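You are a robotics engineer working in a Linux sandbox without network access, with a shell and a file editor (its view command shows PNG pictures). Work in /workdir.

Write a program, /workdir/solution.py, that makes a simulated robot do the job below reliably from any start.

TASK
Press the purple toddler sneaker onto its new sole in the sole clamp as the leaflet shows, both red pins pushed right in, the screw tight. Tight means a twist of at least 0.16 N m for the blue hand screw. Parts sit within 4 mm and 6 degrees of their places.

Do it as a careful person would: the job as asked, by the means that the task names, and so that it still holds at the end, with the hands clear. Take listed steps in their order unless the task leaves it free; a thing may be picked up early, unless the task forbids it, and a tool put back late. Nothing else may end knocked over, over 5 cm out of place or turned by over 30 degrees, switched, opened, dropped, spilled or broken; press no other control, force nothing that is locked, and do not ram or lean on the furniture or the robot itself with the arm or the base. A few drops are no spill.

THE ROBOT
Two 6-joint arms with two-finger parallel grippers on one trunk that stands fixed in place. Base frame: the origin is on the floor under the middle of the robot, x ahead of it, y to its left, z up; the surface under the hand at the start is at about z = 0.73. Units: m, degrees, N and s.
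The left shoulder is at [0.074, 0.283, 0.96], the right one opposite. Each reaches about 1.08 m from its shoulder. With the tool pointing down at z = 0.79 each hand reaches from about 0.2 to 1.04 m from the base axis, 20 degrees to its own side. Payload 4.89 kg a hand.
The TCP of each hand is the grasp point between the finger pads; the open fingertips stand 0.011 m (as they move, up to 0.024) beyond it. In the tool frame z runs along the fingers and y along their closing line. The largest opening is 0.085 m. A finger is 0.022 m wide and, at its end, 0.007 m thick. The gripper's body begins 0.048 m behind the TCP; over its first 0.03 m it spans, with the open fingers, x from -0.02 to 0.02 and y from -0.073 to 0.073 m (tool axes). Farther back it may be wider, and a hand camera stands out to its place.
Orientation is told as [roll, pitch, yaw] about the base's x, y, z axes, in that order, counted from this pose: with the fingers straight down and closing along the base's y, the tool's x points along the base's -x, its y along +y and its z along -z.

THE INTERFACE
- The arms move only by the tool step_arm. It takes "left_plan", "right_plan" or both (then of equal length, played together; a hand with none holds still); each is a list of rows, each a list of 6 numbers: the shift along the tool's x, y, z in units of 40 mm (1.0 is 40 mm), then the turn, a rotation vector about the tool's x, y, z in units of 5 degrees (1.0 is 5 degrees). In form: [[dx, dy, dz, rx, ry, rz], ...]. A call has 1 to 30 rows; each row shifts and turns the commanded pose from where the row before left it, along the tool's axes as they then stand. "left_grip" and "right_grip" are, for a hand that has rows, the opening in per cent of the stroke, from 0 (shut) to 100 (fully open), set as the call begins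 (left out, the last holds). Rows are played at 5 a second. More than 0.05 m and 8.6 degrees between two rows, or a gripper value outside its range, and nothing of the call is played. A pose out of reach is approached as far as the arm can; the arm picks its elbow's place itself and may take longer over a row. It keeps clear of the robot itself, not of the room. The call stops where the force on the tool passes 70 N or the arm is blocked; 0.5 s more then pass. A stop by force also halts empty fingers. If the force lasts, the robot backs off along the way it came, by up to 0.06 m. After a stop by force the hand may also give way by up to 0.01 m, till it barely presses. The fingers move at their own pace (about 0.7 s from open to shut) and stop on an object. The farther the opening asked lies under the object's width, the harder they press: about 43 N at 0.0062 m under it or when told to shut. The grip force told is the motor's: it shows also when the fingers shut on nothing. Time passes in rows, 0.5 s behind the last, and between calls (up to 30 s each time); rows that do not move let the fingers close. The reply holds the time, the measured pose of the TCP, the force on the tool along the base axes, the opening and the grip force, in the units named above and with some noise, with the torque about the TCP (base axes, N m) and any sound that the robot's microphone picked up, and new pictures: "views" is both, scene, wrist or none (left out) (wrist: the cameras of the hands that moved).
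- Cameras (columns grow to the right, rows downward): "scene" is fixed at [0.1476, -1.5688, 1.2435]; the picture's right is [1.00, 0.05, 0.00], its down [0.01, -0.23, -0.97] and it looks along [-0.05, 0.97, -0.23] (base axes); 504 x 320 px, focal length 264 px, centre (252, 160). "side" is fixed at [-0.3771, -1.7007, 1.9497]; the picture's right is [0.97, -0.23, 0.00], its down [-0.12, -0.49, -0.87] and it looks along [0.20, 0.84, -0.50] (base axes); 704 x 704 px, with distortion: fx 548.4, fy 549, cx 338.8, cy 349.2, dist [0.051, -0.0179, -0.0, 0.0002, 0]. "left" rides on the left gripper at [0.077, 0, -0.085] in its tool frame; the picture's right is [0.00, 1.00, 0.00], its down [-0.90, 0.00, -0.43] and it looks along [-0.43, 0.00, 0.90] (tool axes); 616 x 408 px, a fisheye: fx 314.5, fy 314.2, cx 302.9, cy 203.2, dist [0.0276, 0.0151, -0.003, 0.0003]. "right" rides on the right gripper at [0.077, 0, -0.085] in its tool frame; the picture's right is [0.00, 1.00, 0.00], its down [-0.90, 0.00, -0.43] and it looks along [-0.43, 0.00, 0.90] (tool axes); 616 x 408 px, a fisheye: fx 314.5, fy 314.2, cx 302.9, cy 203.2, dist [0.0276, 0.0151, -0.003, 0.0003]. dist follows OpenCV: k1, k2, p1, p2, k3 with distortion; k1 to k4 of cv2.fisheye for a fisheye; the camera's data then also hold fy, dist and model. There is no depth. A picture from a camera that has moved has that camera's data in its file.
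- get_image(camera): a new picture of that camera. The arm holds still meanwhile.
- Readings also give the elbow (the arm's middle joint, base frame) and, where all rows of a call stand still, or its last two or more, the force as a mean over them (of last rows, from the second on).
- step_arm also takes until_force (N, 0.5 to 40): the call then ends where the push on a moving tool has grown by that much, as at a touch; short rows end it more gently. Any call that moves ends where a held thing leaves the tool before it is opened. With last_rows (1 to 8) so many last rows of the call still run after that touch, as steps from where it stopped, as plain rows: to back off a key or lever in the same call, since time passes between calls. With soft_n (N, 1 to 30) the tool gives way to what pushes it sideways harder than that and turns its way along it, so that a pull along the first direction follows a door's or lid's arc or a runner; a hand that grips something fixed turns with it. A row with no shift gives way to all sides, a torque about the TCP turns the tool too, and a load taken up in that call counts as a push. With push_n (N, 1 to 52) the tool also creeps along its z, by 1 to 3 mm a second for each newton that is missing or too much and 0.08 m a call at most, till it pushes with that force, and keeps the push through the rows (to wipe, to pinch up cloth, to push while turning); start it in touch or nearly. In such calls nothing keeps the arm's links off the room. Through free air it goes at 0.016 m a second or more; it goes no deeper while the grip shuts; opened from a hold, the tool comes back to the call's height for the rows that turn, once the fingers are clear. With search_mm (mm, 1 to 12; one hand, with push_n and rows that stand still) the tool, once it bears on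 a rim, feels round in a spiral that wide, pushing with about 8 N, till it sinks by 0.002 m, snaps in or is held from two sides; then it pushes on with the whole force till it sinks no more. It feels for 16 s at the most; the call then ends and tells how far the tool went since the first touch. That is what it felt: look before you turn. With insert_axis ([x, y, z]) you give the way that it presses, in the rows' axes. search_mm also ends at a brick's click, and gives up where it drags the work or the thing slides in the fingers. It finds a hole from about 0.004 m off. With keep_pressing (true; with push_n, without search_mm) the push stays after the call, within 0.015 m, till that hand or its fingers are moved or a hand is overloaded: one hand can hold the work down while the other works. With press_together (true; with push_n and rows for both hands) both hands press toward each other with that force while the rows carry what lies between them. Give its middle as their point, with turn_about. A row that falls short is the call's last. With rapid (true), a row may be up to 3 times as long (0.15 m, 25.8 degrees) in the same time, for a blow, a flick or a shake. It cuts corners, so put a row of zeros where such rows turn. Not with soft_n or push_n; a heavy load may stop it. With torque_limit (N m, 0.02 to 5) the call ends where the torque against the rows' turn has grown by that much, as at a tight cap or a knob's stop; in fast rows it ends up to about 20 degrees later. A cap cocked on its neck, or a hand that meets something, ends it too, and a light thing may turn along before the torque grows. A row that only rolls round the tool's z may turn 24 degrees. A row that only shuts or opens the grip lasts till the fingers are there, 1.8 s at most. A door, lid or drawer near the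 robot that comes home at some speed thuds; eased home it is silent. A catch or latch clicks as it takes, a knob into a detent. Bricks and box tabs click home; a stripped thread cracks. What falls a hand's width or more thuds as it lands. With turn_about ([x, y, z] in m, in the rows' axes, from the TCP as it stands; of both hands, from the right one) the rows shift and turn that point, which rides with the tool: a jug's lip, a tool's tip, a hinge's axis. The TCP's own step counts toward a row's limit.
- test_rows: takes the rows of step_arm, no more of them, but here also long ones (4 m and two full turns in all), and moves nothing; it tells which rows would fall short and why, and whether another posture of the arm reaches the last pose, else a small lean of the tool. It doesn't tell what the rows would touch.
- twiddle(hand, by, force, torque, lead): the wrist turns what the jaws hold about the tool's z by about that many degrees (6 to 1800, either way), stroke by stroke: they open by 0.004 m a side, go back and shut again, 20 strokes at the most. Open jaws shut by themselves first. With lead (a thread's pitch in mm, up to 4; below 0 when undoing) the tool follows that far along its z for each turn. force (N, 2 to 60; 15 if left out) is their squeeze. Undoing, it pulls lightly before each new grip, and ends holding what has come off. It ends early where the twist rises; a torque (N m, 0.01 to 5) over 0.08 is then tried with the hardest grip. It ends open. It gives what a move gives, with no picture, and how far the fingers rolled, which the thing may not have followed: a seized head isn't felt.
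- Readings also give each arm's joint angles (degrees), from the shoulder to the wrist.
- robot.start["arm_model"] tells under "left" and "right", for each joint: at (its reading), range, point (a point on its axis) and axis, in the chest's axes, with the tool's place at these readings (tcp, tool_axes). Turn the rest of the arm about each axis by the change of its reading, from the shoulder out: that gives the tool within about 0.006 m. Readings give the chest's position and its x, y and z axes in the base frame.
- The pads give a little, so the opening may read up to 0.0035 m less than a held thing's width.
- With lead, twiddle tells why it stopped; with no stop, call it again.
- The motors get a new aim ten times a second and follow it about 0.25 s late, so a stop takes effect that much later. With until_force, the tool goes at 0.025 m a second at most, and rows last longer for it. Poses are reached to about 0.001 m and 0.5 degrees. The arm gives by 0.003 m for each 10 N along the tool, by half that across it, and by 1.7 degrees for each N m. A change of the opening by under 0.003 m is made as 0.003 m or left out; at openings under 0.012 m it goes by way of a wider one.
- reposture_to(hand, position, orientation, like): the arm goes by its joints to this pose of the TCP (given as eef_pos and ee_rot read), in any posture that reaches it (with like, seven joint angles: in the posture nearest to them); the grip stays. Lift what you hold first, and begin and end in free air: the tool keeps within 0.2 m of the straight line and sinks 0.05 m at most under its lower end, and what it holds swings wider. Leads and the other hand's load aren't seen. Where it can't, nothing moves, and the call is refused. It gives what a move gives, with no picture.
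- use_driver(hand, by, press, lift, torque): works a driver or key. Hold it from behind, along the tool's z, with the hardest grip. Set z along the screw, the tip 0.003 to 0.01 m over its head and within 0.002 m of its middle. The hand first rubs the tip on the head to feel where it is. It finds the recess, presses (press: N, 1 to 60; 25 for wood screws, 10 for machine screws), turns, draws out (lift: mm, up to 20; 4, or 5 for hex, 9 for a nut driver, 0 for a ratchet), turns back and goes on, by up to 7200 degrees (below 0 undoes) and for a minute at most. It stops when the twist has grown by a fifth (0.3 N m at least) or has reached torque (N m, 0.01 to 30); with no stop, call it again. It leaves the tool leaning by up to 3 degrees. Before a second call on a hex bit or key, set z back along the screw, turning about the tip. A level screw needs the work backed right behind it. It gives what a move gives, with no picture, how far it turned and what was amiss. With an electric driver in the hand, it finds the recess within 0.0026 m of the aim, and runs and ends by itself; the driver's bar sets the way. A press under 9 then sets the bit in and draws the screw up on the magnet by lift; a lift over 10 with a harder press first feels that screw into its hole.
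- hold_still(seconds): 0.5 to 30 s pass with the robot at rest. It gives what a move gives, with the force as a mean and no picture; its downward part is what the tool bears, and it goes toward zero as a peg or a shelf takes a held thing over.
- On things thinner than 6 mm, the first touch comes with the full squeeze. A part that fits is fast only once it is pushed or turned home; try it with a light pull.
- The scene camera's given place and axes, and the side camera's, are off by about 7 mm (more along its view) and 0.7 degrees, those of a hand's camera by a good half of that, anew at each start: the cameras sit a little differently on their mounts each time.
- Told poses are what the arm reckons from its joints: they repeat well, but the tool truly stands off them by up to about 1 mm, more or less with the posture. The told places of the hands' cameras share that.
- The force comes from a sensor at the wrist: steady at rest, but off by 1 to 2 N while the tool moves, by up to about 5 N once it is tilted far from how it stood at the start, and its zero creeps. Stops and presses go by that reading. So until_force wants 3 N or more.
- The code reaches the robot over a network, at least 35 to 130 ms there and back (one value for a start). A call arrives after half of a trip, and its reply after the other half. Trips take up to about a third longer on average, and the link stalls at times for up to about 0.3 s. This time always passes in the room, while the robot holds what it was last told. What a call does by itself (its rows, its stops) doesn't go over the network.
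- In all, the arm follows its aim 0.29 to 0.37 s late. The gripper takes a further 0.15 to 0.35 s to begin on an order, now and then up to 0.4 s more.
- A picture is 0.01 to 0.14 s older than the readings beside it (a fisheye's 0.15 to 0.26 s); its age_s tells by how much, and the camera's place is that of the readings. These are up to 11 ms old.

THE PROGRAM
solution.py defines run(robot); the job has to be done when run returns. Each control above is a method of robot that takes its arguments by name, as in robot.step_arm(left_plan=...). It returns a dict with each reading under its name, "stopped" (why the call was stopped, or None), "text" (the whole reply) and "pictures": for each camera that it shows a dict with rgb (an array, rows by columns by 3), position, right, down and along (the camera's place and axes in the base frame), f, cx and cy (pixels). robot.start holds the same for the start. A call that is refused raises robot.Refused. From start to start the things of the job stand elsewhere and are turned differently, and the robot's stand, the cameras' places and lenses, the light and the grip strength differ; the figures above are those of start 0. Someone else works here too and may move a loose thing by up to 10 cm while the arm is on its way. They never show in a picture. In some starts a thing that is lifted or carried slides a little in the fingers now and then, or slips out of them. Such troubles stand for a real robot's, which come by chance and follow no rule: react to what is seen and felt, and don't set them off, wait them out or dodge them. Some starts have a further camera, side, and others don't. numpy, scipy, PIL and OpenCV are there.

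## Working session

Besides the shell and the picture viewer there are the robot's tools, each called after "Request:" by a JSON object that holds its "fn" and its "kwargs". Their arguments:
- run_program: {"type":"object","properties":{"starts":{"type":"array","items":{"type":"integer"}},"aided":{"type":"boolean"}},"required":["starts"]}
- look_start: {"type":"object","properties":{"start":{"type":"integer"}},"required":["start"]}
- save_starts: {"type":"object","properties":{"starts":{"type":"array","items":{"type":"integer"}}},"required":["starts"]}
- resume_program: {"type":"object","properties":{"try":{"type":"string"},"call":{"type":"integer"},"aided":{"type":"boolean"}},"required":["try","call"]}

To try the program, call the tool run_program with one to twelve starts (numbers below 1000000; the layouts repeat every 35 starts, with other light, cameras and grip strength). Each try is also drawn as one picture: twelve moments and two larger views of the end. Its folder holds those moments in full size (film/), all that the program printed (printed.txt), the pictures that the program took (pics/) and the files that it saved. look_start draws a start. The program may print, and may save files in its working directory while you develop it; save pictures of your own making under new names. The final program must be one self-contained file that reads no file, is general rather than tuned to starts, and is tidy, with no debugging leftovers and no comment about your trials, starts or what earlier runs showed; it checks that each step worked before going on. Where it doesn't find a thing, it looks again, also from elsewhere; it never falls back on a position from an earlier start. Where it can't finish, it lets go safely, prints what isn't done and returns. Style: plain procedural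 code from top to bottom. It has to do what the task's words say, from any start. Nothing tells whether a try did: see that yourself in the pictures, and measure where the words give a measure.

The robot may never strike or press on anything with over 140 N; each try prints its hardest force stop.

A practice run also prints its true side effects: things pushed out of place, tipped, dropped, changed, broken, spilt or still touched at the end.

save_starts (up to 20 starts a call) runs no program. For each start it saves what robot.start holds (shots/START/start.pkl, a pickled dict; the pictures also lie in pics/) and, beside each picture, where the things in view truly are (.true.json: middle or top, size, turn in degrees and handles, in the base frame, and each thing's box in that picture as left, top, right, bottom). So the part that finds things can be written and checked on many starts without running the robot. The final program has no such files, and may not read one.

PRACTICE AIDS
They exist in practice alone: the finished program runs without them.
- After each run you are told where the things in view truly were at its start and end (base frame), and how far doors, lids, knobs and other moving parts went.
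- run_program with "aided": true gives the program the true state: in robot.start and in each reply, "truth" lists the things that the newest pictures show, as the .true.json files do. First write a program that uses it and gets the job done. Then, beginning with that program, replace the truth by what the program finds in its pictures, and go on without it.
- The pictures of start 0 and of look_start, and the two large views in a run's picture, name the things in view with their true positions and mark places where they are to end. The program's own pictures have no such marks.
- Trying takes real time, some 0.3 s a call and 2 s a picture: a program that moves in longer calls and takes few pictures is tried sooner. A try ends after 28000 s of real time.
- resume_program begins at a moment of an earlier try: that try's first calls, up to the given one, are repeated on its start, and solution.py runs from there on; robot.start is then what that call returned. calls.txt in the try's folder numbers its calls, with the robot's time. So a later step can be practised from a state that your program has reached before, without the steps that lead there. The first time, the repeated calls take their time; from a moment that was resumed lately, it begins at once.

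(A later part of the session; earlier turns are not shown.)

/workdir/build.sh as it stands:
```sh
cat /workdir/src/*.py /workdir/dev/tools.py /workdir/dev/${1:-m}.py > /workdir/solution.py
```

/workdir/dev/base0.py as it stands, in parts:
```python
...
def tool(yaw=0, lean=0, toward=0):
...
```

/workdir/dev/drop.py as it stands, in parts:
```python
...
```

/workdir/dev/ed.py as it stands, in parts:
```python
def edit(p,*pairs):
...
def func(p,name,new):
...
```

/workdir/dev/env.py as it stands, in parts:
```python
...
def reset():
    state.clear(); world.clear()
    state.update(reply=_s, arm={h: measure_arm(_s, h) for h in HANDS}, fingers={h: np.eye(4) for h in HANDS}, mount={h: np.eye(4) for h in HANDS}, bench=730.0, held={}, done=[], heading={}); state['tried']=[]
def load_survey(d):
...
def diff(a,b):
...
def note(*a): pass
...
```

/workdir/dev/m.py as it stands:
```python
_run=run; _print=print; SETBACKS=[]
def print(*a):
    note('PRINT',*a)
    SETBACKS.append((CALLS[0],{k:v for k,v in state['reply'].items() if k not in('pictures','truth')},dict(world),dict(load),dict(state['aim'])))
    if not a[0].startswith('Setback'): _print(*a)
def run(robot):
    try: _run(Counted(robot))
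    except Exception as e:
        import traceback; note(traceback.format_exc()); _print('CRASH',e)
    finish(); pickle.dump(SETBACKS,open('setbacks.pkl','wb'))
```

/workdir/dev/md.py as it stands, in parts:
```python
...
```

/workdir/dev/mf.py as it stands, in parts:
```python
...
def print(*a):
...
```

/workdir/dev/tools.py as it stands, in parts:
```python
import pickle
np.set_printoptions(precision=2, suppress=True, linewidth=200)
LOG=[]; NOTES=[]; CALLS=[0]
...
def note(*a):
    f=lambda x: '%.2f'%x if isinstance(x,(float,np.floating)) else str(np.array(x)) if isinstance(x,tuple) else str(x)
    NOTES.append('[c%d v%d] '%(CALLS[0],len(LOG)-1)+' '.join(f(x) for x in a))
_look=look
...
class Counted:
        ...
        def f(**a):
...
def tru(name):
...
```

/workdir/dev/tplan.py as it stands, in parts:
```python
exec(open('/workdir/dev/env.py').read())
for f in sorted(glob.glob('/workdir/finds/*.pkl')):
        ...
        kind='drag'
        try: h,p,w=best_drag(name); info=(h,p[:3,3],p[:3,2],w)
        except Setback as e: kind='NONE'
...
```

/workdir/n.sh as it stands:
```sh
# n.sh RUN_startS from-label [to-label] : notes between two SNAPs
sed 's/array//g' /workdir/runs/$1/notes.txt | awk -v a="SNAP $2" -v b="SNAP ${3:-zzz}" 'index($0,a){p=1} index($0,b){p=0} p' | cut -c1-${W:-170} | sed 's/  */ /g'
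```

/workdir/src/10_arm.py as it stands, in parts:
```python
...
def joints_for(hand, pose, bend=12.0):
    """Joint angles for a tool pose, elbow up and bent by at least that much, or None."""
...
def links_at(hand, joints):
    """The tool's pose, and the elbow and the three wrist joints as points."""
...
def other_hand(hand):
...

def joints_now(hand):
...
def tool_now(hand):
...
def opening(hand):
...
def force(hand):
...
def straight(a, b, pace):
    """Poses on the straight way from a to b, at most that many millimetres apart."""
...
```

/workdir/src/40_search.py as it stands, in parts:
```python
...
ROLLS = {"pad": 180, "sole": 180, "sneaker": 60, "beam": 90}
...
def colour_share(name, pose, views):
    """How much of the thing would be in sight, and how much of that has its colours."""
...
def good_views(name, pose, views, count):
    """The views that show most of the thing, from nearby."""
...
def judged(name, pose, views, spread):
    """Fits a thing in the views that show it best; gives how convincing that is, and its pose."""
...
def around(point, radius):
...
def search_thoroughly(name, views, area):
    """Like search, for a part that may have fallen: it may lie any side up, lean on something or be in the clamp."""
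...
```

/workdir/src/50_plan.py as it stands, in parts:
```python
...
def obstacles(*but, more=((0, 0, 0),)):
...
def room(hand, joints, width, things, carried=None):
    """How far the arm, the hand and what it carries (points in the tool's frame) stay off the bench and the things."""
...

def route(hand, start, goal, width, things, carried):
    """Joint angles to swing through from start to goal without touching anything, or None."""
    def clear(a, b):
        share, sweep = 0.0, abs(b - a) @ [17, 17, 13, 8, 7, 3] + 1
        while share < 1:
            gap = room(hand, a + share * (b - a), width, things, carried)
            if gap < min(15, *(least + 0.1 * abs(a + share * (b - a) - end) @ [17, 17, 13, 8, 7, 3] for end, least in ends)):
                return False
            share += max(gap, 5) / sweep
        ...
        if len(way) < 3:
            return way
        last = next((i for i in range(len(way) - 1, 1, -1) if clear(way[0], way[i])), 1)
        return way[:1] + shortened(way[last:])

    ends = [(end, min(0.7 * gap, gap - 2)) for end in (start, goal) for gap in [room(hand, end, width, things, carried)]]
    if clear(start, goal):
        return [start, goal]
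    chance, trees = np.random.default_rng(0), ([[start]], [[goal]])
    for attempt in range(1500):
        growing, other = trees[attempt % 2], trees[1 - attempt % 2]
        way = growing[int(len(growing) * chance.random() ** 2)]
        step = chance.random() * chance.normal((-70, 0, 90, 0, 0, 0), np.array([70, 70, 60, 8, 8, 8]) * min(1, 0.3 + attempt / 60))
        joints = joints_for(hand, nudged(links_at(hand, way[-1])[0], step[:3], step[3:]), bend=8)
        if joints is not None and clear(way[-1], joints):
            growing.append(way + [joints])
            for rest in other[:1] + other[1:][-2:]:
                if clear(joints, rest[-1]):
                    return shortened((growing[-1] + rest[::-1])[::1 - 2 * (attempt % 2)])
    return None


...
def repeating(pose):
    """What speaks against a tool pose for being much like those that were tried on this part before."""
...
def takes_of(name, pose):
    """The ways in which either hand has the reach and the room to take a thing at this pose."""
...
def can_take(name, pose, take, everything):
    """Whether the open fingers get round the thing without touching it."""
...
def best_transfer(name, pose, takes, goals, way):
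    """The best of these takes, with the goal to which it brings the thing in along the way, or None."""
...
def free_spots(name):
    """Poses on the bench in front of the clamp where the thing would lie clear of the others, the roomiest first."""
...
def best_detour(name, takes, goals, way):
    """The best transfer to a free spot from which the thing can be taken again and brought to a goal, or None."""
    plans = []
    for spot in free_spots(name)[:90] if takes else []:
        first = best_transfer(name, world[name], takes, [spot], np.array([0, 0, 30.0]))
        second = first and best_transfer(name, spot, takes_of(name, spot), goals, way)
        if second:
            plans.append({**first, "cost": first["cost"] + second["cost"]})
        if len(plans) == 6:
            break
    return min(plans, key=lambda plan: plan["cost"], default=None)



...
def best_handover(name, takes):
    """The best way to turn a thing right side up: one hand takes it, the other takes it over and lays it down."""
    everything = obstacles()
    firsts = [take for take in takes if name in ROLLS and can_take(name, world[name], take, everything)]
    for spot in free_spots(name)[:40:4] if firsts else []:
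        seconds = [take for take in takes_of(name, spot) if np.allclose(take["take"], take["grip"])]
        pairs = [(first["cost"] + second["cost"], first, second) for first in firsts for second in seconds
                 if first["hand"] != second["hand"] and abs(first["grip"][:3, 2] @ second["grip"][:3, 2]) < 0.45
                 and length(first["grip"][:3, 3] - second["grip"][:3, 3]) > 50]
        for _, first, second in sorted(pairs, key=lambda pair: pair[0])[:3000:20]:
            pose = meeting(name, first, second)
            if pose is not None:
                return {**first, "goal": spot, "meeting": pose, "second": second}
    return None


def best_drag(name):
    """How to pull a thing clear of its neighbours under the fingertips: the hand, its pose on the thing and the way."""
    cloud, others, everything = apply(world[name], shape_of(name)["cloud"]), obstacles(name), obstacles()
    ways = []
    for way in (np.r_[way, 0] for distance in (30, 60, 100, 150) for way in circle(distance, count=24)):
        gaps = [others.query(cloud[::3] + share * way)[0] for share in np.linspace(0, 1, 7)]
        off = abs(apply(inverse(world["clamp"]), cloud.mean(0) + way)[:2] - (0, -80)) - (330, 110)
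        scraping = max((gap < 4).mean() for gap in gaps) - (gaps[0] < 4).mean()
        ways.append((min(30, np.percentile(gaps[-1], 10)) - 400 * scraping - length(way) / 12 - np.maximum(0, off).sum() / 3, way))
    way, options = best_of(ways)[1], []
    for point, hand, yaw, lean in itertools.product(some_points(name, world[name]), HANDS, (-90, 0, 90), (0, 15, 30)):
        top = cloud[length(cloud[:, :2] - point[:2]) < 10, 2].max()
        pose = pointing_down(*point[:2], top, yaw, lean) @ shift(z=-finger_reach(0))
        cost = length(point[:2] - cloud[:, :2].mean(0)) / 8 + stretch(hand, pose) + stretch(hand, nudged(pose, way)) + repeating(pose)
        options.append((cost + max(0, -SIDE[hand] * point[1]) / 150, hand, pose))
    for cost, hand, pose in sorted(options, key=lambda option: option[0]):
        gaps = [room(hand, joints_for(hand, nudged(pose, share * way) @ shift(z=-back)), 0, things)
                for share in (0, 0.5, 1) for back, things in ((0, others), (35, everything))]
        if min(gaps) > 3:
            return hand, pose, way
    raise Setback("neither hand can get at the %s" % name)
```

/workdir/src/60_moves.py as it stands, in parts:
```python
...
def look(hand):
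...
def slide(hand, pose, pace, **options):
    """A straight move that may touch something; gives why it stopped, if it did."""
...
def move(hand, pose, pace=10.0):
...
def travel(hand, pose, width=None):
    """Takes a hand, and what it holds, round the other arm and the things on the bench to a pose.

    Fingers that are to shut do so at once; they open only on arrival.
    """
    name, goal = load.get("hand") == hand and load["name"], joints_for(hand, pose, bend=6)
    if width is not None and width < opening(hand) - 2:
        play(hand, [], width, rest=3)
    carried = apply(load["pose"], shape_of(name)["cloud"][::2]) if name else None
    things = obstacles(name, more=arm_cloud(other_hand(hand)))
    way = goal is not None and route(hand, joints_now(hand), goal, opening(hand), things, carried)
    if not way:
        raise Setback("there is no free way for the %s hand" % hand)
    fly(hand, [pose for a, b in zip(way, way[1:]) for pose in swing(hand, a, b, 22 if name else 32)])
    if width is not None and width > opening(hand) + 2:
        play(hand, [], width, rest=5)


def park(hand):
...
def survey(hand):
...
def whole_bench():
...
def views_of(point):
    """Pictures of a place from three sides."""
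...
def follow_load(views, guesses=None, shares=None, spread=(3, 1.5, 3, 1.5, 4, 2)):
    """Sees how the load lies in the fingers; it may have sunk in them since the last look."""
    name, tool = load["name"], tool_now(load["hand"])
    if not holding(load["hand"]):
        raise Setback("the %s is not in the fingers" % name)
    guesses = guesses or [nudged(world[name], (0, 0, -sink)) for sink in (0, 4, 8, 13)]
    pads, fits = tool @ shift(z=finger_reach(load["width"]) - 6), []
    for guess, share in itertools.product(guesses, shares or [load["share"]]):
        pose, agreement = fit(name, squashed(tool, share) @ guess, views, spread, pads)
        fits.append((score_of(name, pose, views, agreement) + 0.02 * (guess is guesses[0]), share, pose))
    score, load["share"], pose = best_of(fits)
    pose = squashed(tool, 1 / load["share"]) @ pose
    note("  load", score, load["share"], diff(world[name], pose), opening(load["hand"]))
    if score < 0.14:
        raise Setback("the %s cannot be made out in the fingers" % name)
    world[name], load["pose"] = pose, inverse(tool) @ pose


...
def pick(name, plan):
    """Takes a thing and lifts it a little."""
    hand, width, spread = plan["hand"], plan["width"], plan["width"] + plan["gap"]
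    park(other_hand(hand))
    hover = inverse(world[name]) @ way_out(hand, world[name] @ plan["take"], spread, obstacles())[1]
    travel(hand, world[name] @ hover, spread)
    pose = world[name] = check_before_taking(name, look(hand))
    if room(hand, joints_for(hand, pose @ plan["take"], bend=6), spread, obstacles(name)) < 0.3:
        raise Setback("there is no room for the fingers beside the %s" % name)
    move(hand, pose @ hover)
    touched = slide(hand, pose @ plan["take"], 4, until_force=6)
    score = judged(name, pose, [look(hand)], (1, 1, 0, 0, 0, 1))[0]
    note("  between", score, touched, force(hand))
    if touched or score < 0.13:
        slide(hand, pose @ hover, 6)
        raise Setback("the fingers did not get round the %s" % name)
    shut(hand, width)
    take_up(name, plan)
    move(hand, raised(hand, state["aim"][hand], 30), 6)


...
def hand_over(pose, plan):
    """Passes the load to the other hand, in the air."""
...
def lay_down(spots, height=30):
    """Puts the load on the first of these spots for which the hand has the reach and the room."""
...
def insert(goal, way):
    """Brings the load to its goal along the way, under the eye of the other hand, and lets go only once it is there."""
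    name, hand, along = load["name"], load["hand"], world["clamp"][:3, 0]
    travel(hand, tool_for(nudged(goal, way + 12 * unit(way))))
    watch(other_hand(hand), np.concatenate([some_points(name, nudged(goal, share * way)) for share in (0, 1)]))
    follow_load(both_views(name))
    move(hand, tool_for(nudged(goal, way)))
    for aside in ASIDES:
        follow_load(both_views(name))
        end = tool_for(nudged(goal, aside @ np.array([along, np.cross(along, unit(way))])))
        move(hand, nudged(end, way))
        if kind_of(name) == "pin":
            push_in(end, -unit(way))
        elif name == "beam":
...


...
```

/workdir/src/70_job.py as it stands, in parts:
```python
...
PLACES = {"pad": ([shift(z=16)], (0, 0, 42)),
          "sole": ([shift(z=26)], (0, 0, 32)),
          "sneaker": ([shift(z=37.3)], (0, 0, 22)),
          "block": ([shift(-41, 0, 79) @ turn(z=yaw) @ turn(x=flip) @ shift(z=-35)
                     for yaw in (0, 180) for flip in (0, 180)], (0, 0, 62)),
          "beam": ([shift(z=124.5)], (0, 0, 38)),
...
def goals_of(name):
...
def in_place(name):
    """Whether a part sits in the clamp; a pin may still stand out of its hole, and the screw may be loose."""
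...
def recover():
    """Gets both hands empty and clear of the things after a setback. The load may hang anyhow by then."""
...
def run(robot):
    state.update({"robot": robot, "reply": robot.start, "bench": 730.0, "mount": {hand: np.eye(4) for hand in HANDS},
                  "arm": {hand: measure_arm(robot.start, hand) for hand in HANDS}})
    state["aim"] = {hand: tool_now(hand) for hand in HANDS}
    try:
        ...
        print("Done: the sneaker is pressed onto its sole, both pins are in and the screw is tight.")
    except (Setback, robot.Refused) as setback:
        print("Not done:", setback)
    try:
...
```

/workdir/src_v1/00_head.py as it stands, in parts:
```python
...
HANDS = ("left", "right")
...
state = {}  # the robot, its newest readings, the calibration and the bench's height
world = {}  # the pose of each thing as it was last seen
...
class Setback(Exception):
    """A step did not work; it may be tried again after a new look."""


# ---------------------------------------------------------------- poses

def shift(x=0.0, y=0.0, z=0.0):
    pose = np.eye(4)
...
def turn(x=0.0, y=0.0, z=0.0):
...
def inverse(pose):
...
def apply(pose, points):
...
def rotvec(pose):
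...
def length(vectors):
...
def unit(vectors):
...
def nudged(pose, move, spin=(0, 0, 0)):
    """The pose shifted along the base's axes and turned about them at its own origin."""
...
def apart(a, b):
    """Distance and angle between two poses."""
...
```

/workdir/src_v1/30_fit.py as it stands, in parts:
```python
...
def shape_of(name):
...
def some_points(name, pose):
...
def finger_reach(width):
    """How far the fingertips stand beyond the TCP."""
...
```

```bash
cd /workdir; cat > k.sh <<'E'
# k.sh RUN_startS : the key events
sed 's/array//g' /workdir/runs/$1/notes.txt | grep -E "PRINT|find|drag|FLIP|DROP|plan|TEXT|Trace|Error|neighb|pushed|moved" | sed 's/  */ /g; s/\[ /[/g; s/\.[0-9]\{1,2\}\([] ]\)/&/g' | awk '/ plan /{sub(/\[[^c].*/,"")} / find /{sub(/\[[^c][^]]*\] /,"")} {print}' | sed 's/[()]//g; s/\.,/,/g; s/PRINT Setback/!/; s/; the commanded.*//' | cut -c1-${W:-130}
E
sh k.sh 024_start20; echo; sh k.sh 024_start21
```

```text
[c30 v13] drag pad left [901.62 362.15 764.1 ] [-30. -51.96 0. ]
[c36 v13] dragged None [871.8 309.1 762.5] [0.7 1.3 4.8]
[c44 v16] find pad 0.42 [[911, 361, 735.], -108.0, 0]
[c44 v16] FLIP pad 180 True
[c83 v25] find pad 0.48 [[791, 280, 735.], 0.0, 180]
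[c83 v25] plan pad False 1.91 12.00 
[c90 v27] !: the fingers did not get round the pad
[c97 v30] find pad 0.48 [[833, 291, 735.], -1.0, 180]
[c97 v30] drag pad left [834.6 299.07 763.97] [30. 0. 0.]
[c102 v30] dragged None [863.8 299.5 762.6] [-1.8 0.4 5.2]
[c110 v33] find pad 0.49 [[833, 291, 735.], -1.0, 180]
[c110 v33] plan pad False 1.73 12.00 
[c148 v42] find pad 0.41 [[790, 282, 735.], 0.0, 0]
[c148 v42] plan pad True 5.25 12.00 
[c175 v53] !: stopped in row 2 left hand: the force on the tool changed by as much as was asked
[c192 v56] find pad 0.44 [[756, 228, 735.], 91.0, 0]
[c192 v56] plan pad True 2.11 12.00 
[c218 v67] drag sole left [926.96 175.82 763.18] [-25.98 15. 0. ]
[c225 v67] dragged None [903.6 190.1 764. ] [4.9 -3.1 8.1]
[c234 v70] find sole 0.55 [[909, 165, 735.], -10.0, 0]
[c234 v70] FLIP sole 180 True
[c271 v79] find sole 0.71 [[790, 229, 735.], -45.0, 180]
[c271 v79] plan sole False 1.90 12.00 
[c309 v88] find sole 0.49 [[790, 229, 735.], 0.0, 0]
[c309 v88] plan sole True 4.07 12.00 
[c337 v99] drag sneaker right [774.99 -238.75 810.7 ] [30. 0. 0.]
[c344 v99] dragged None [805.8 -238.9 789. ] [-0.8 -0.8 1.2]
[c352 v102] find sneaker 0.54 [[767, -232, 758.], -1.0, 0]
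[c352 v102] FLIP sneaker 270 True
[c387 v111] find sneaker 0.40 [[786, -193, 754.], -46.0, 110]
[c387 v111] plan sneaker False 4.11 12.00 
[c423 v120] find sneaker 0.55 [[755, -222, 758.], -46.0, 0]
[c423 v120] plan sneaker True 0.08 12.00 
[c450 v131] drag block right [919.3 -207.32 823. ] [-57.96 -15.53 0. ]
[c457 v131] dragged None [861.8 -222.7 811.8] [0.1 -0.3 0.1]
[c465 v134] find block 0.52 [[902, -215, 743.], 104.0, 90]
[c471 v137] find block 0.54 [[902, -215, 743.], 104.0, 90]
[c471 v137] drag block right [903.28 -217.49 782.75] [-28.98 -7.76 0. ]
[c476 v137] dragged None [875. -224.3 781.6] [1.9 1.8 5.3]
[c485 v140] find block 0.52 [[874, -222, 743.], 104.0, 90]
[c485 v140] plan block False 5.73 12.00 
[c506 v146] find block 0.43 [[789, -220, 765.], -45.0, 0]
[c506 v146] plan block True 0.30 12.00 
[c540 v161] drag beam left [686.66 51.05 776.1 ] [30. 0. 0.]
[c546 v161] dragged None [716.1 51.2 776.2] [-3.9 -0.6 7. ]
[c555 v164] find beam 0.62 [[707, 57, 745.], 97.0, 0]
[c555 v164] FLIP beam 90 True
[c591 v173] find beam 0.63 [[671, 29, 742.], -90.0, 89]
[c591 v173] plan beam False 6.22 12.00 
[c624 v182] find beam 0.64 [[684, 30, 745.], -90.0, 0]
[c624 v182] plan beam True 1.02 12.00 
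[c652 v193] drag first pin left [763.72 25.15 771.4 ] [0. 30. 0.]
[c658 v193] dragged None [764.6 54. 772. ] [-0.2 -3.4 5.1]
[c667 v196] find first pin 0.42 [[771, 68, 739.], -26.0, 0, [783, -123, 739.], -158.0, 0]
[c673 v199] find first pin 0.47 [[771, 68, 739.], -26.0, 0, [783, -123, 739.], -158.0, 0]
[c673 v199] plan first pin True 0.27 12.00 
[c700 v210] drag second pin right [778.67 -109.58 771.4 ] [-15. 25.98 0. ]
[c706 v210] dragged None [765.1 -83.7 772.6] [-1. -2.7 6. ]
[c715 v213] find second pin 0.45 [[856, 100, 865.], -90.0, 1, [768, -97, 739.], -158.0, 0]
[c721 v216] find second pin 0.47 [[856, 100, 865.], -90.0, 1, [768, -97, 739.], -158.0, 0]
[c721 v216] plan second pin True 0.63 12.00 
[c748 v227] drag screw right [1011.16 -337.71 773.46] [-106.07 106.07 0. ]
[c755 v227] dragged None [914.8 -233.6 771.2] [2.1 -1. 9.6]
[c764 v230] find screw 0.42 [[939, -237, 742.], -90.0, 97]
[c770 v233] find screw 0.44 [[939, -237, 742.], -90.0, 97]
[c770 v233] plan screw True 7.21 12.00 
[c861 v246] PRINT Done: the sneaker is pressed onto its sole, both pins are in and the screw is tight.

[c30 v13] drag pad left [779.07 441.86 764.8 ] [-15. -25.98 0. ]
[c36 v13] dragged None [764. 415.7 761.5] [0. 1.9 5. ]
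[c44 v16] find pad 0.43 [[782, 433, 735.], -173.0, 0]
[c44 v16] FLIP pad 180 True
[c81 v25] find pad 0.54 [[750, 130, 735.], -91.0, 180]
[c81 v25] plan pad False 5.77 12.00 
[c116 v34] find pad 0.50 [[754, 128, 735.], 89.0, 0]
[c116 v34] plan pad True 1.92 12.00 
[c142 v45] drag sole left [821.84 288.25 764.7 ] [30. 0. 0.]
[c149 v45] dragged None [850.2 287.7 763.6] [-3.5 0.6 6.2]
[c157 v48] find sole 0.52 [[819, 296, 735.], 6.0, 0]
[c157 v48] FLIP sole 180 True
[c167 v50] ! test: the fingers did not get round the sole
[c176 v53] find sole 0.52 [[819, 296, 735.], 6.0, 0]
[c176 v53] plan sole True 1.50 12.00 
[c204 v64] drag sneaker right [765.56 -82.58 811.4 ] [-7.76 28.98 0. ]
[c211 v64] dragged None [759.1 -54.6 797.3] [0.5 0.3 2. ]
[c219 v67] find sneaker 0.50 [[758, -85, 758.], 84.0, 0]
[c219 v67] FLIP sneaker 180 True
[c256 v76] find sneaker 0.37 [[730, -79, 753.], -75.0, 123]
[c256 v76] plan sneaker False 5.88 12.00 
[c292 v85] find sneaker 0.53 [[751, -171, 758.], -135.0, 0]
[c292 v85] plan sneaker True 0.67 12.00 
[c319 v96] drag block right [950.65 -161.72 822.87] [-86.6 50. 0. ]
[c326 v96] dragged None [873.9 -116.8 797.2] [16.1 -9.6 4.4]
[c335 v99] find block 0.41 [[966, -159, 765.], -41.0, 0]
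[c341 v102] find block 0.42 [[966, -159, 765.], -41.0, 0]
[c341 v102] plan block True 2.24 12.00 
[c368 v113] drag beam left [678.69 32.09 776.8 ] [30. 0. 0.]
[c374 v113] dragged None [707.5 31.7 775.6] [-3.8 1.2 5.7]
[c382 v116] find beam 0.63 [[699, 39, 745.], 87.0, 0]
[c382 v116] FLIP beam 270 True
[c419 v125] find beam 0.64 [[700, 80, 742.], -90.0, 89]
[c419 v125] plan beam False 7.12 12.00 
[c422 v126] !: the beam is no longer where it was
[c429 v129] find beam 0.64 [[629, 93, 742.], -93.0, 89]
[c429 v129] plan beam False 6.60 12.00 
[c465 v138] find beam 0.64 [[650, 79, 745.], -90.0, 0]
[c465 v138] plan beam True 0.20 12.00 
[c503 v153] drag first pin right [665.94 -132.05 772.1 ] [30. 0. 0.]
[c510 v153] dragged None [696.2 -132. 772.3] [-2.5 0.4 5.7]
[c519 v156] find first pin 0.50 [[638, 294, 739.], 79.0, 0, [691, -146, 739.], 168.0, 0]
[c525 v159] find first pin 0.49 [[638, 294, 739.], 79.0, 0, [691, -146, 739.], 168.0, 0]
[c525 v159] plan first pin True 0.63 12.00 
[c553 v170] drag second pin left [651.82 290.5 772.1 ] [30. 0. 0.]
[c560 v170] dragged None [681.3 290.7 771.7] [-2.6 1.5 4.8]
[c569 v173] find second pin 0.44 [[667, 294, 739.], 79.0, 0, [856, -40, 865.], -90.0, 1]
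[c575 v176] find second pin 0.42 [[667, 294, 739.], 79.0, 0, [856, -40, 865.], -90.0, 1]
[c575 v176] plan second pin True 1.58 12.00 
[c605 v187] drag screw right [819.5 -235.44 777.39] [-15. 25.98 0. ]
[c611 v187] dragged None [804.9 -209.4 776.2] [1.5 -1.6 5.2]
[c620 v190] find screw 0.39 [[816, -218, 742.], -120.0, 97]
[c626 v193] find screw 0.38 [[816, -218, 742.], -120.0, 97]
[c626 v193] plan screw True 3.44 12.00 
[c721 v206] PRINT Done: the sneaker is pressed onto its sole, both pins are in and the screw is tight.
```

```bash
cd /workdir && sed 's/array//g' runs/024_start20/notes.txt | awk '/c148 v42. plan/{p=1} /c192/{p=0} p' | cut -c1-170; grep -B3 "c167 v50" runs/024_start21/notes.txt | cut -c1-200 | sed 's/array//g'; grep -B2 "c90 v27" runs/024_start20/notes.txt | cut -c1-200 | sed 's/array//g'; ls -la --time-style=full-iso runs/024_start20 runs/024_start21 solution.py | grep -E "notes|solution"
```

```text
[c148 v42] plan pad True 5.25 12.00 [ 0.17 -0.03 -0.98] [-0.01 -0.17 -0.98]
[c151 v43] pick pad left 0.37 [ 0.46  0.07  0.    0.    0.   -0.06] 0.37 [(([790., 282., 735.]), 0.0, 0)]
[c154 v44]   between 0.38 None [ 0.43  0.58 -0.7 ]
[c155 v44]   shut 52 46.80 20.90 [0.32 0.49 0.83]
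[c156 v45]   load 0.24 0.88 [ 2.83 -2.6   0.53 -0.13 -0.37  0.09] 42.40
[c164 v47]   load 0.44 0.88 [ 3.41  1.09 -1.08 -0.46  0.65  0.23] 42.40
[c167 v49]   load 0.46 0.88 [ 1.    0.98 -0.57 -0.12 -0.53 -0.82] 42.40
[c169 v49]   down True [ 0.47 -0.35 17.85] [ 1.  -1.1  0.5]
[c171 v51]   load 0.51 0.88 [-1.22 -0.26 -4.3  -1.9   7.97 -0.08] 42.40
[c171 v51]   seated [-0.93  0.22 13.69 -1.92  7.89 -0.02]
[c174 v53]   load 0.46 0.88 [-1.23  2.27 -1.29  0.82  0.47  1.36] 42.40
[c175 v53] PRINT Setback: stopped in row 2 (left hand): the force on the tool changed by as much as was asked; the commanded pose now lies on the row's line, as far along
[c157 v48] FLIP sole 180 True
[c162 v49] pick sole right 0.32 [ 0.83  0.54  0.    0.    0.   -0.13] 0.32 [(([819., 296., 735.]), 6.0, 0)]
[c166 v50]   between 0.10 None [-0.6   0.75  2.53]
[c167 v50] PRINT Setback (test): the fingers did not get round the sole
[c86 v26] pick pad left 0.32 [-5.27 -0.77 -0.12  0.01  0.01 -0.48] 0.21 [(([791., 280., 735.]), 0.0, 180)]
[c89 v27]   between 0.01 None [ 1.27 -0.5   0.94]
[c90 v27] PRINT Setback: the fingers did not get round the pad
-rw-r--r-- 1 agent agent 82261 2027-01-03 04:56:53.545445048 +0000 solution.py
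-rw-r--r--  1 agent agent     18757 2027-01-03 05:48:12.080372606 +0000 notes.txt
-rw-r--r--  1 agent agent     82261 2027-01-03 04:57:37.013839609 +0000 solution.py
-rw-r--r--  1 agent agent     15677 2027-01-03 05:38:29.131046649 +0000 notes.txt
-rw-r--r--  1 agent agent     82261 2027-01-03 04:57:36.666074510 +0000 solution.py
```

```bash
cd /workdir && awk '{d=$2-p; if(d>22) printf "%s:%d ", $1, d; p=$2}' runs/024_start21/calls.txt; echo; ls runs/024_start21; ls -l --time-style=full-iso runs/024_start21/pics | awk 'NR%30==2{print $7,$9}'; nproc; uptime; ps aux --sort=-%cpu | head -4 | cut -c1-150
```

```text
31:32 220:31 257:31 293:23 383:31 420:34 430:31 636:24 
calls.txt
film
film.png
log.pkl
notes.txt
pics
printed.txt
setbacks.pkl
snap.pkl
solution.py
00:00:00.000000000 000_left.json
00:00:00.000000000 034_left.json
00:00:00.000000000 108_right.json
00:00:00.000000000 163_right.json
00:00:00.000000000 219_left.json
00:00:00.000000000 273_left.json
00:00:00.000000000 339_right.json
00:00:00.000000000 386_right.json
00:00:00.000000000 431_left.json
00:00:00.000000000 486_left.json
00:00:00.000000000 542_left.json
00:00:00.000000000 586_right.json
00:00:00.000000000 631_left.json
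00:00:00.000000000 679_right.json
00:00:00.000000000 781_right.json
2
 05:53:53 up  6:31,  0 users,  load average: 0.04, 0.07, 0.25
USER       PID %CPU %MEM    VSZ   RSS TTY      STAT START   TIME COMMAND
root         1  0.2  0.3  65412 13724 ?        S<Ll Jan02   1:06 /process_api --firecracker-init --addr 0.0.0.0:2024 --max-ws-buffer-size 32768 --bloc
root       714  0.2  0.0      0     0 ?        I    Jan02   1:02 [kdamond.0]
```

```bash
cd /workdir && cat > /tmp/e.py <<'E'
exec(open('dev/ed.py').read())
func('src/50_plan.py','best_drag','''def shoves(name):
    """Ways to push a thing clear of its neighbours, with their costs: where to meet it, heading along x, and how far."""
    cloud, others = apply(world[name], shape_of(name)["cloud"]), obstacles(name)
    for angle, distance in itertools.product(range(0, 360, 15), (25, 50, 90, 140)):
        frame = shift(*cloud[:, :2].mean(0), max(cloud[:, 2].min(), state["bench"])) @ turn(z=angle)
        local, way = apply(inverse(frame), cloud), distance * frame[:3, 0]
        gaps = [others.query(cloud[::3] + share * way)[0] for share in np.linspace(0, 1, 7)]
        scraping = max((gap < 4).mean() for gap in gaps) - (gaps[0] < 4).mean()
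        astray = np.maximum(0, abs(apply(inverse(world["clamp"]), cloud.mean(0) + way)[:2] - (0, -80)) - (330, 110)).sum()
        cost = 400 * scraping + distance / 12 + astray / 3 - min(30, np.percentile(gaps[-1], 10))
        for aside, height in itertools.product(range(-120, 121, 10), (2.5, 20, 35)):
            met = local[(abs(local[:, 1] - aside) < 12) & (local[:, 2] > height - 2)]
            if ((abs(met[:, 1] - aside) < 4) & (met[:, 2] > height + 1.5)).any():
                yield cost + abs(aside) / 8 + height / 8, frame @ shift(met[:, 0].min(), aside, height), distance


def best_shove(name):
    """The hand that can push a thing with its shut fingers, and its poses before and after the push."""
    others, everything = obstacles(name), obstacles()
    for _, frame, distance in sorted(shoves(name), key=lambda shove: shove[0] + 3 * repeating(shove[1])):
        for lean, hand, yaw, back in itertools.product((0, 15, 30), HANDS[::1 if frame[1, 3] > 0 else -1], (0, 90, 180, 270), (16, 24)):
            start = nudged(frame @ shift(-back) @ turn(z=yaw) @ turn(y=180), (0, 0, lean / 5), (0, -lean, 0)) @ shift(z=-finger_reach(0))
            end = nudged(start, (back - 10 + distance) * frame[:3, 0])
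            checks = [(start @ shift(z=-gone), everything) for gone in (0, 25, 50)] + [(end @ shift(z=-50), others)]
            if all(room(hand, joints_for(hand, pose), 0, things) > 2.5
                   for pose, things in checks + [(pose, others) for pose in straight(start, end, 15)]):
                state["tried"].append(frame)
                return hand, start, end
    raise Setback("neither hand can get at the %s" % name)
''')
edit('src/50_plan.py',
('''    everything = obstacles()
    firsts = [take for take in takes if name in ROLLS and can_take(name, world[name], take, everything)]
    for spot in free_spots(name)[:40:4] if firsts else []:
''','''    everything = obstacles()
    firsts = [take for take in sorted(takes, key=lambda take: take["cost"])[::len(takes) // 300 + 1]
              if name in ROLLS and can_take(name, world[name], take, everything)]
    for spot in free_spots(name)[:40:8] if firsts else []:
'''),
('''sorted(pairs, key=lambda pair: pair[0])[:3000:20]:''','''sorted(pairs, key=lambda pair: pair[0])[::len(pairs) // 300 + 1]:'''),
('''    plans = []
    for spot in free_spots(name)[:90] if takes else []:
''','''    plans, spots = [], free_spots(name)[:90]
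    takes = [take for take in takes if spots and (spots[0] @ take["grip"])[2, 2] < -0.3]
    for spot in spots if takes else []:
'''),
('def route(hand, start, goal, width, things, carried):','def route(hand, start, goal, width, things, carried, chance):'),
('''    chance, trees = np.random.default_rng(0), ([[start]], [[goal]])
''','''    trees = [[start]], [[goal]]
'''),
('''        step = chance.random() * chance.normal((-70, 0, 90, 0, 0, 0), np.array([70, 70, 60, 8, 8, 8]) * min(1, 0.3 + attempt / 60))
        joints = joints_for(hand, nudged(links_at(hand, way[-1])[0], step[:3], step[3:]), bend=8)
''','''        tool, scatter = links_at(hand, way[-1])[0], np.array([70, 70, 60, 8, 8, 8]) * min(1, 0.3 + attempt / 60)
        step = chance.random() * chance.normal((np.clip(730 - tool[0, 3], -70, 20), 0, 90, 0, 0, 0), scatter)
        joints = joints_for(hand, nudged(tool, step[:3], step[3:]), bend=8)
'''))
func('src/60_moves.py','drag','''def shove(name):
    """Pushes a thing away from what it touches or leans on."""
    hand, start, end = best_shove(name)
    note("shove", name, hand, start[:3, 3], end[:3, 3] - start[:3, 3])
    park(other_hand(hand))
    travel(hand, start @ shift(z=-50), 0)
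    if not slide(hand, start, 4, until_force=5):
        slide(hand, end, 3, until_force=12)
        note("  shoved", bool(state["reply"]["stopped"]), tool_now(hand)[:3, 3] - start[:3, 3], force(hand))
        slide(hand, nudged(state["aim"][hand], 4 * unit(start[:3, 3] - end[:3, 3])), 3)
    slide(hand, state["aim"][hand] @ shift(z=-50), 6, until_force=12)
''')
edit('src/60_moves.py',
('''    way = goal is not None and route(hand, joints_now(hand), goal, opening(hand), things, carried)
    if not way:
        raise Setback("there is no free way for the %s hand" % hand)
''','''    ways = [goal is not None and route(hand, joints_now(hand), goal, opening(hand), things, carried, state["chance"])
            for _ in range(5 if name else 1)]
    if not any(ways):
        raise Setback("there is no free way for the %s hand" % hand)
    way = min(filter(None, ways), key=lambda way: length(np.diff([links_at(hand, joints)[0][:3, 3] for joints in way], axis=0)).sum())
'''),
('score < 0.13:\n        slide','score < 0.08:\n        slide'),
('if score < 0.14:','if score < 0.07 * len(views) + 0.02:'),
('''        move(hand, nudged(end, way))
        if kind''','''        if min(room(hand, joints_for(hand, pose, bend=0), opening(hand), obstacles(name)) for pose in (end, nudged(end, way))) < 0.2:
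            raise Setback("the %s has shifted too far in the fingers" % name)
        move(hand, nudged(end, way))
        if kind'''))
func('src/60_moves.py','find','''def review(names, views):
    """Sees whether those of these parts that the views show have been knocked away, and where to."""
    for name in names:
        if colour_share(name, world[name], good_views(name, world[name], views, 3))[0] > 1.2:
            score, pose = judged(name, world[name], views, (3, 3, 2, 2, 2, 3))
            if score < 0.25:
                score, pose = search_thoroughly(name, views, around(pose[:3, 3], 150))
            if score > 0.3 and max(apart(pose, world[name])) > 3:
                note("moved", name, score, diff(world[name], pose), tru(name))
                world[name] = pose


def find(name):
    """Looks for a thing round the place where it was last seen, then all over the bench."""
    last, score = world.pop(name, None), 0.0
    if last is not None:
        views = views_of(last[:3, 3])
        score, pose = search_thoroughly(name, views, around(last[:3, 3], 180))
    if score < 0.27:
        views = survey("right") + survey("left")
        score, pose = search_thoroughly(name, views, whole_bench())
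    note("find", name, score, None if pose is None else (*pose[:3, 3], *rotvec(pose)), tru(name))
    if score < 0.22:
        raise Setback("the %s was not found" % name)
    others = [other for other in PLACES if other in world]
    world[name] = pose
    review(others, views)
''')
func('src/70_job.py','put_in','''def in_the_way(name):
    """Whether a part lies over the clamp's cradle."""
    return (abs(apply(inverse(world["clamp"]), some_points(name, world[name]))[:, :2]) < (100, 45)).all(1).any()


def put_in(name, doubt=False):
    """Puts a part in its place, on the one before it.

    If no grip takes it there at once, it is first laid on a free spot, turned over or pushed clear.
    """
    way, before = world["clamp"][:3, :3] @ PLACES[name][1], list(itertools.takewhile(name.__ne__, PLACES))[-1:]
    state["tried"] = []
    for _ in range(12):
        try:
            if doubt or name not in world:
                recover()
                find(name)
            if in_place(name):
                return
            doubt, ready = True, all(map(in_place, before))
            if not ready and not in_the_way(name):
                put_in(before[0], doubt)
                continue
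            takes = takes_of(name, world[name])
            direct = ready and best_transfer(name, world[name], takes, goals_of(name), way)
            plan = direct or best_detour(name, takes, goals_of(name), way) or best_handover(name, takes)
            if not plan:
                shove(name)
                continue
            note("plan", name, bool(direct), "meeting" in plan, plan["cost"], plan["gap"], (world[name] @ plan["take"])[:3, 2], (plan["goal"] @ plan["grip"])[:3, 2])
            state["tried"].append(world[name] @ plan["take"])
            pick(name, plan)
            if "meeting" in plan:
                hand_over(plan["meeting"], plan["second"])
            if direct:
                insert(plan["goal"], way)
                doubt = not in_place(name)
            else:
                lay_down([plan["goal"]] + free_spots(name))
        except Setback as setback:
            print("Setback:", setback)
    raise Failure("the %s could not be put in its place" % name)
''')
edit('src/70_job.py',('''for hand in HANDS}})
''','''for hand in HANDS}, "chance": np.random.default_rng(0)})
'''),('''    except (Setback, robot.Refused) as setback:
        print("Not done''','''    except (Setback, Failure, robot.Refused) as setback:
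        print("Not done'''))
edit('src/00_head.py',('''new look."""
''','''new look."""


class Failure(Exception):
    """A step did not work though it was tried again and again."""
'''))
edit('dev/tools.py',("NOTES.append('[c%d v%d] '%(CALLS[0],len(LOG)-1)+' '.join(f(x) for x in a))","NOTES.append('[c%d v%d] '%(CALLS[0],len(LOG)-1)+' '.join(f(x) for x in a)+(' wall %d cpu %d'%(time.time()-T0,time.process_time()) if a[0] in('SNAP','PRINT') else ''))"),
('import pickle\n','import pickle, time\nT0=time.time()\n'))
edit('dev/env.py',("state['tried']=[]","state['tried']=[]; state['chance']=np.random.default_rng(0)"))
edit('dev/tplan.py',("h,p,w=best_drag(name); info=(h,p[:3,3],p[:3,2],w)","h,p,w=best_shove(name); info=(h,world[name][:3,3],p[:3,3],p[:3,2],w[:3,3]-p[:3,3])"))
E
python /tmp/e.py; sed -i 's/find|drag/find|shove/' k.sh; python dev/tplan.py 30 | cut -c1-220
```

```text
020_start2_051 block 90 68 detour 13+0s 
021_start11_056 sneaker 66 0 drag 3+1s ('right', ([771.99, -32.12, 755.86]), ([ 785.12, -143.76,  758.1 ]), ([ 0.26,  0.  , -0.97]), ([ 0., 39.,  0.]))
021_start14_034 sole 157 738 handover 3+2s [('right', (1.9), ([-28.,  -1., -10.]), [[0.2, 0.8, -0.5], [724.2, -32.3, 825.6]]), ('left', (4.8), ([44.,  1., 22.]), [[0.2, -0.8, -0.5], [695.6, -7.5, 894.3]])]
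021_start16_017 pad 34 0 drag 0+2s ('left', ([709.66,  39.94, 751.62]), ([750.04,  -4.46, 789.44]), ([-0.,  0., -1.]), ([-39.6,  39.6,   0. ]))
021_start16_035 pad 32 0 drag 0+1s ('left', ([707.47,  41.85, 748.78]), ([749.58,  -3.99, 789.78]), ([-0.,  0., -1.]), ([-39.6,  39.6,   0. ]))
021_start16_076 pad 32 0 drag 0+1s ('left', ([706.12,  40.37, 747.85]), ([748.37,  -5.55, 789.49]), ([-0.,  0., -1.]), ([-39.6,  39.6,   0. ]))
021_start16_132 sole 156 1327 handover 2+2s [('right', (1.4), ([-25.,  -1.,  -8.]), [[0.4, 0.8, -0.4], [736.4, -26.9, 834.8]]), ('left', (4.3), ([41.,  1., 21.]), [[0.4, -0.8, -0.4], [683.5, -16.2, 883.9]])]
021_start24_046 sole 137 0 drag 0+0s ('left', ([777.45,  22.85, 758.88]), ([775.07, 125.5 , 759.88]), ([ 0.26, -0.  , -0.97]), ([  0., -39.,   0.]))
021_start6_068 block 90 579 detour 13+0s 
021_start6_074 block 90 539 detour 13+0s 
021_start6_114 first pin 90 127 drag 18+3s ('right', ([ 801.57, -165.23,  744.74]), ([ 785.81, -134.37,  760.1 ]), ([ 0.26, -0.  , -0.97]), ([  0., -56.,   0.]))
021_start8_017 pad 161 1067 handover 2+2s [('right', (0.7), ([-29.,  -1., -11.]), [[-0.0, 0.8, -0.6], [712.0, -33.8, 889.6]]), ('left', (5.4), ([29.,  1., 22.]), [[0.0, -0.8, -0.6], [708.7, -6.5, 829.2]])]
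021_start8_023 pad 161 1023 handover 2+2s [('right', (1.3), ([-25.,  -1.,  -8.]), [[0.4, 0.8, -0.4], [736.8, -25.6, 834.9]]), ('left', (4.3), ([41.,  1., 21.]), [[0.4, -0.8, -0.4], [683.9, -14.8, 884.0]])]
021_start8_049 pad 150 730 handover 2+3s [('right', (0.8), ([-13.,  -2.,  -8.]), [[0.4, 0.8, -0.4], [732.2, -27.0, 838.6]]), ('left', (4.3), ([41.,  1., 21.]), [[0.4, -0.8, -0.4], [688.6, -13.3, 880.2]])]
022_start17_043 sneaker 170 1907 handover 2+4s [('right', (3.6), ([32.,  0.,  1.]), [[0.0, 0.8, -0.6], [707.6, -29.5, 830.6]]), ('left', (0.3), ([-24.,  -2.,  26.]), [[-0.0, -0.8, -0.6], [710.4, -8.8, 889.0]])]
022_start6_098 screw 97 1299 direct 5+0s 
```

```bash
cd /workdir && cat > /tmp/e.py <<'E'
exec(open('dev/ed.py').read())
edit('src/50_plan.py',('(25, 50, 90, 140)','(30, 60, 100, 150, 210)'),('distance / 12 + astray / 3 - min(30, np.percentile(gaps[-1], 10))','distance / 16 + astray / 3 - min(35, np.percentile(gaps[-1], 20))'))
E
python /tmp/e.py; python dev/tplan.py 30 11_056 24_046 | cut -c1-220; cat dev/drop.py dev/m.py > dev/md.py; sh build.sh md
```

```text
021_start11_056 sneaker 66 0 drag 3+1s ('right', ([771.99, -32.12, 755.86]), ([ 785.12, -143.76,  758.1 ]), ([ 0.26,  0.  , -0.97]), ([  0., 224.,   0.]))
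021_start24_046 sole 137 0 drag 0+1s ('left', ([777.45,  22.85, 758.88]), ([775.07, 125.5 , 759.88]), ([ 0.26, -0.  , -0.97]), ([  0., -44.,   0.]))
```

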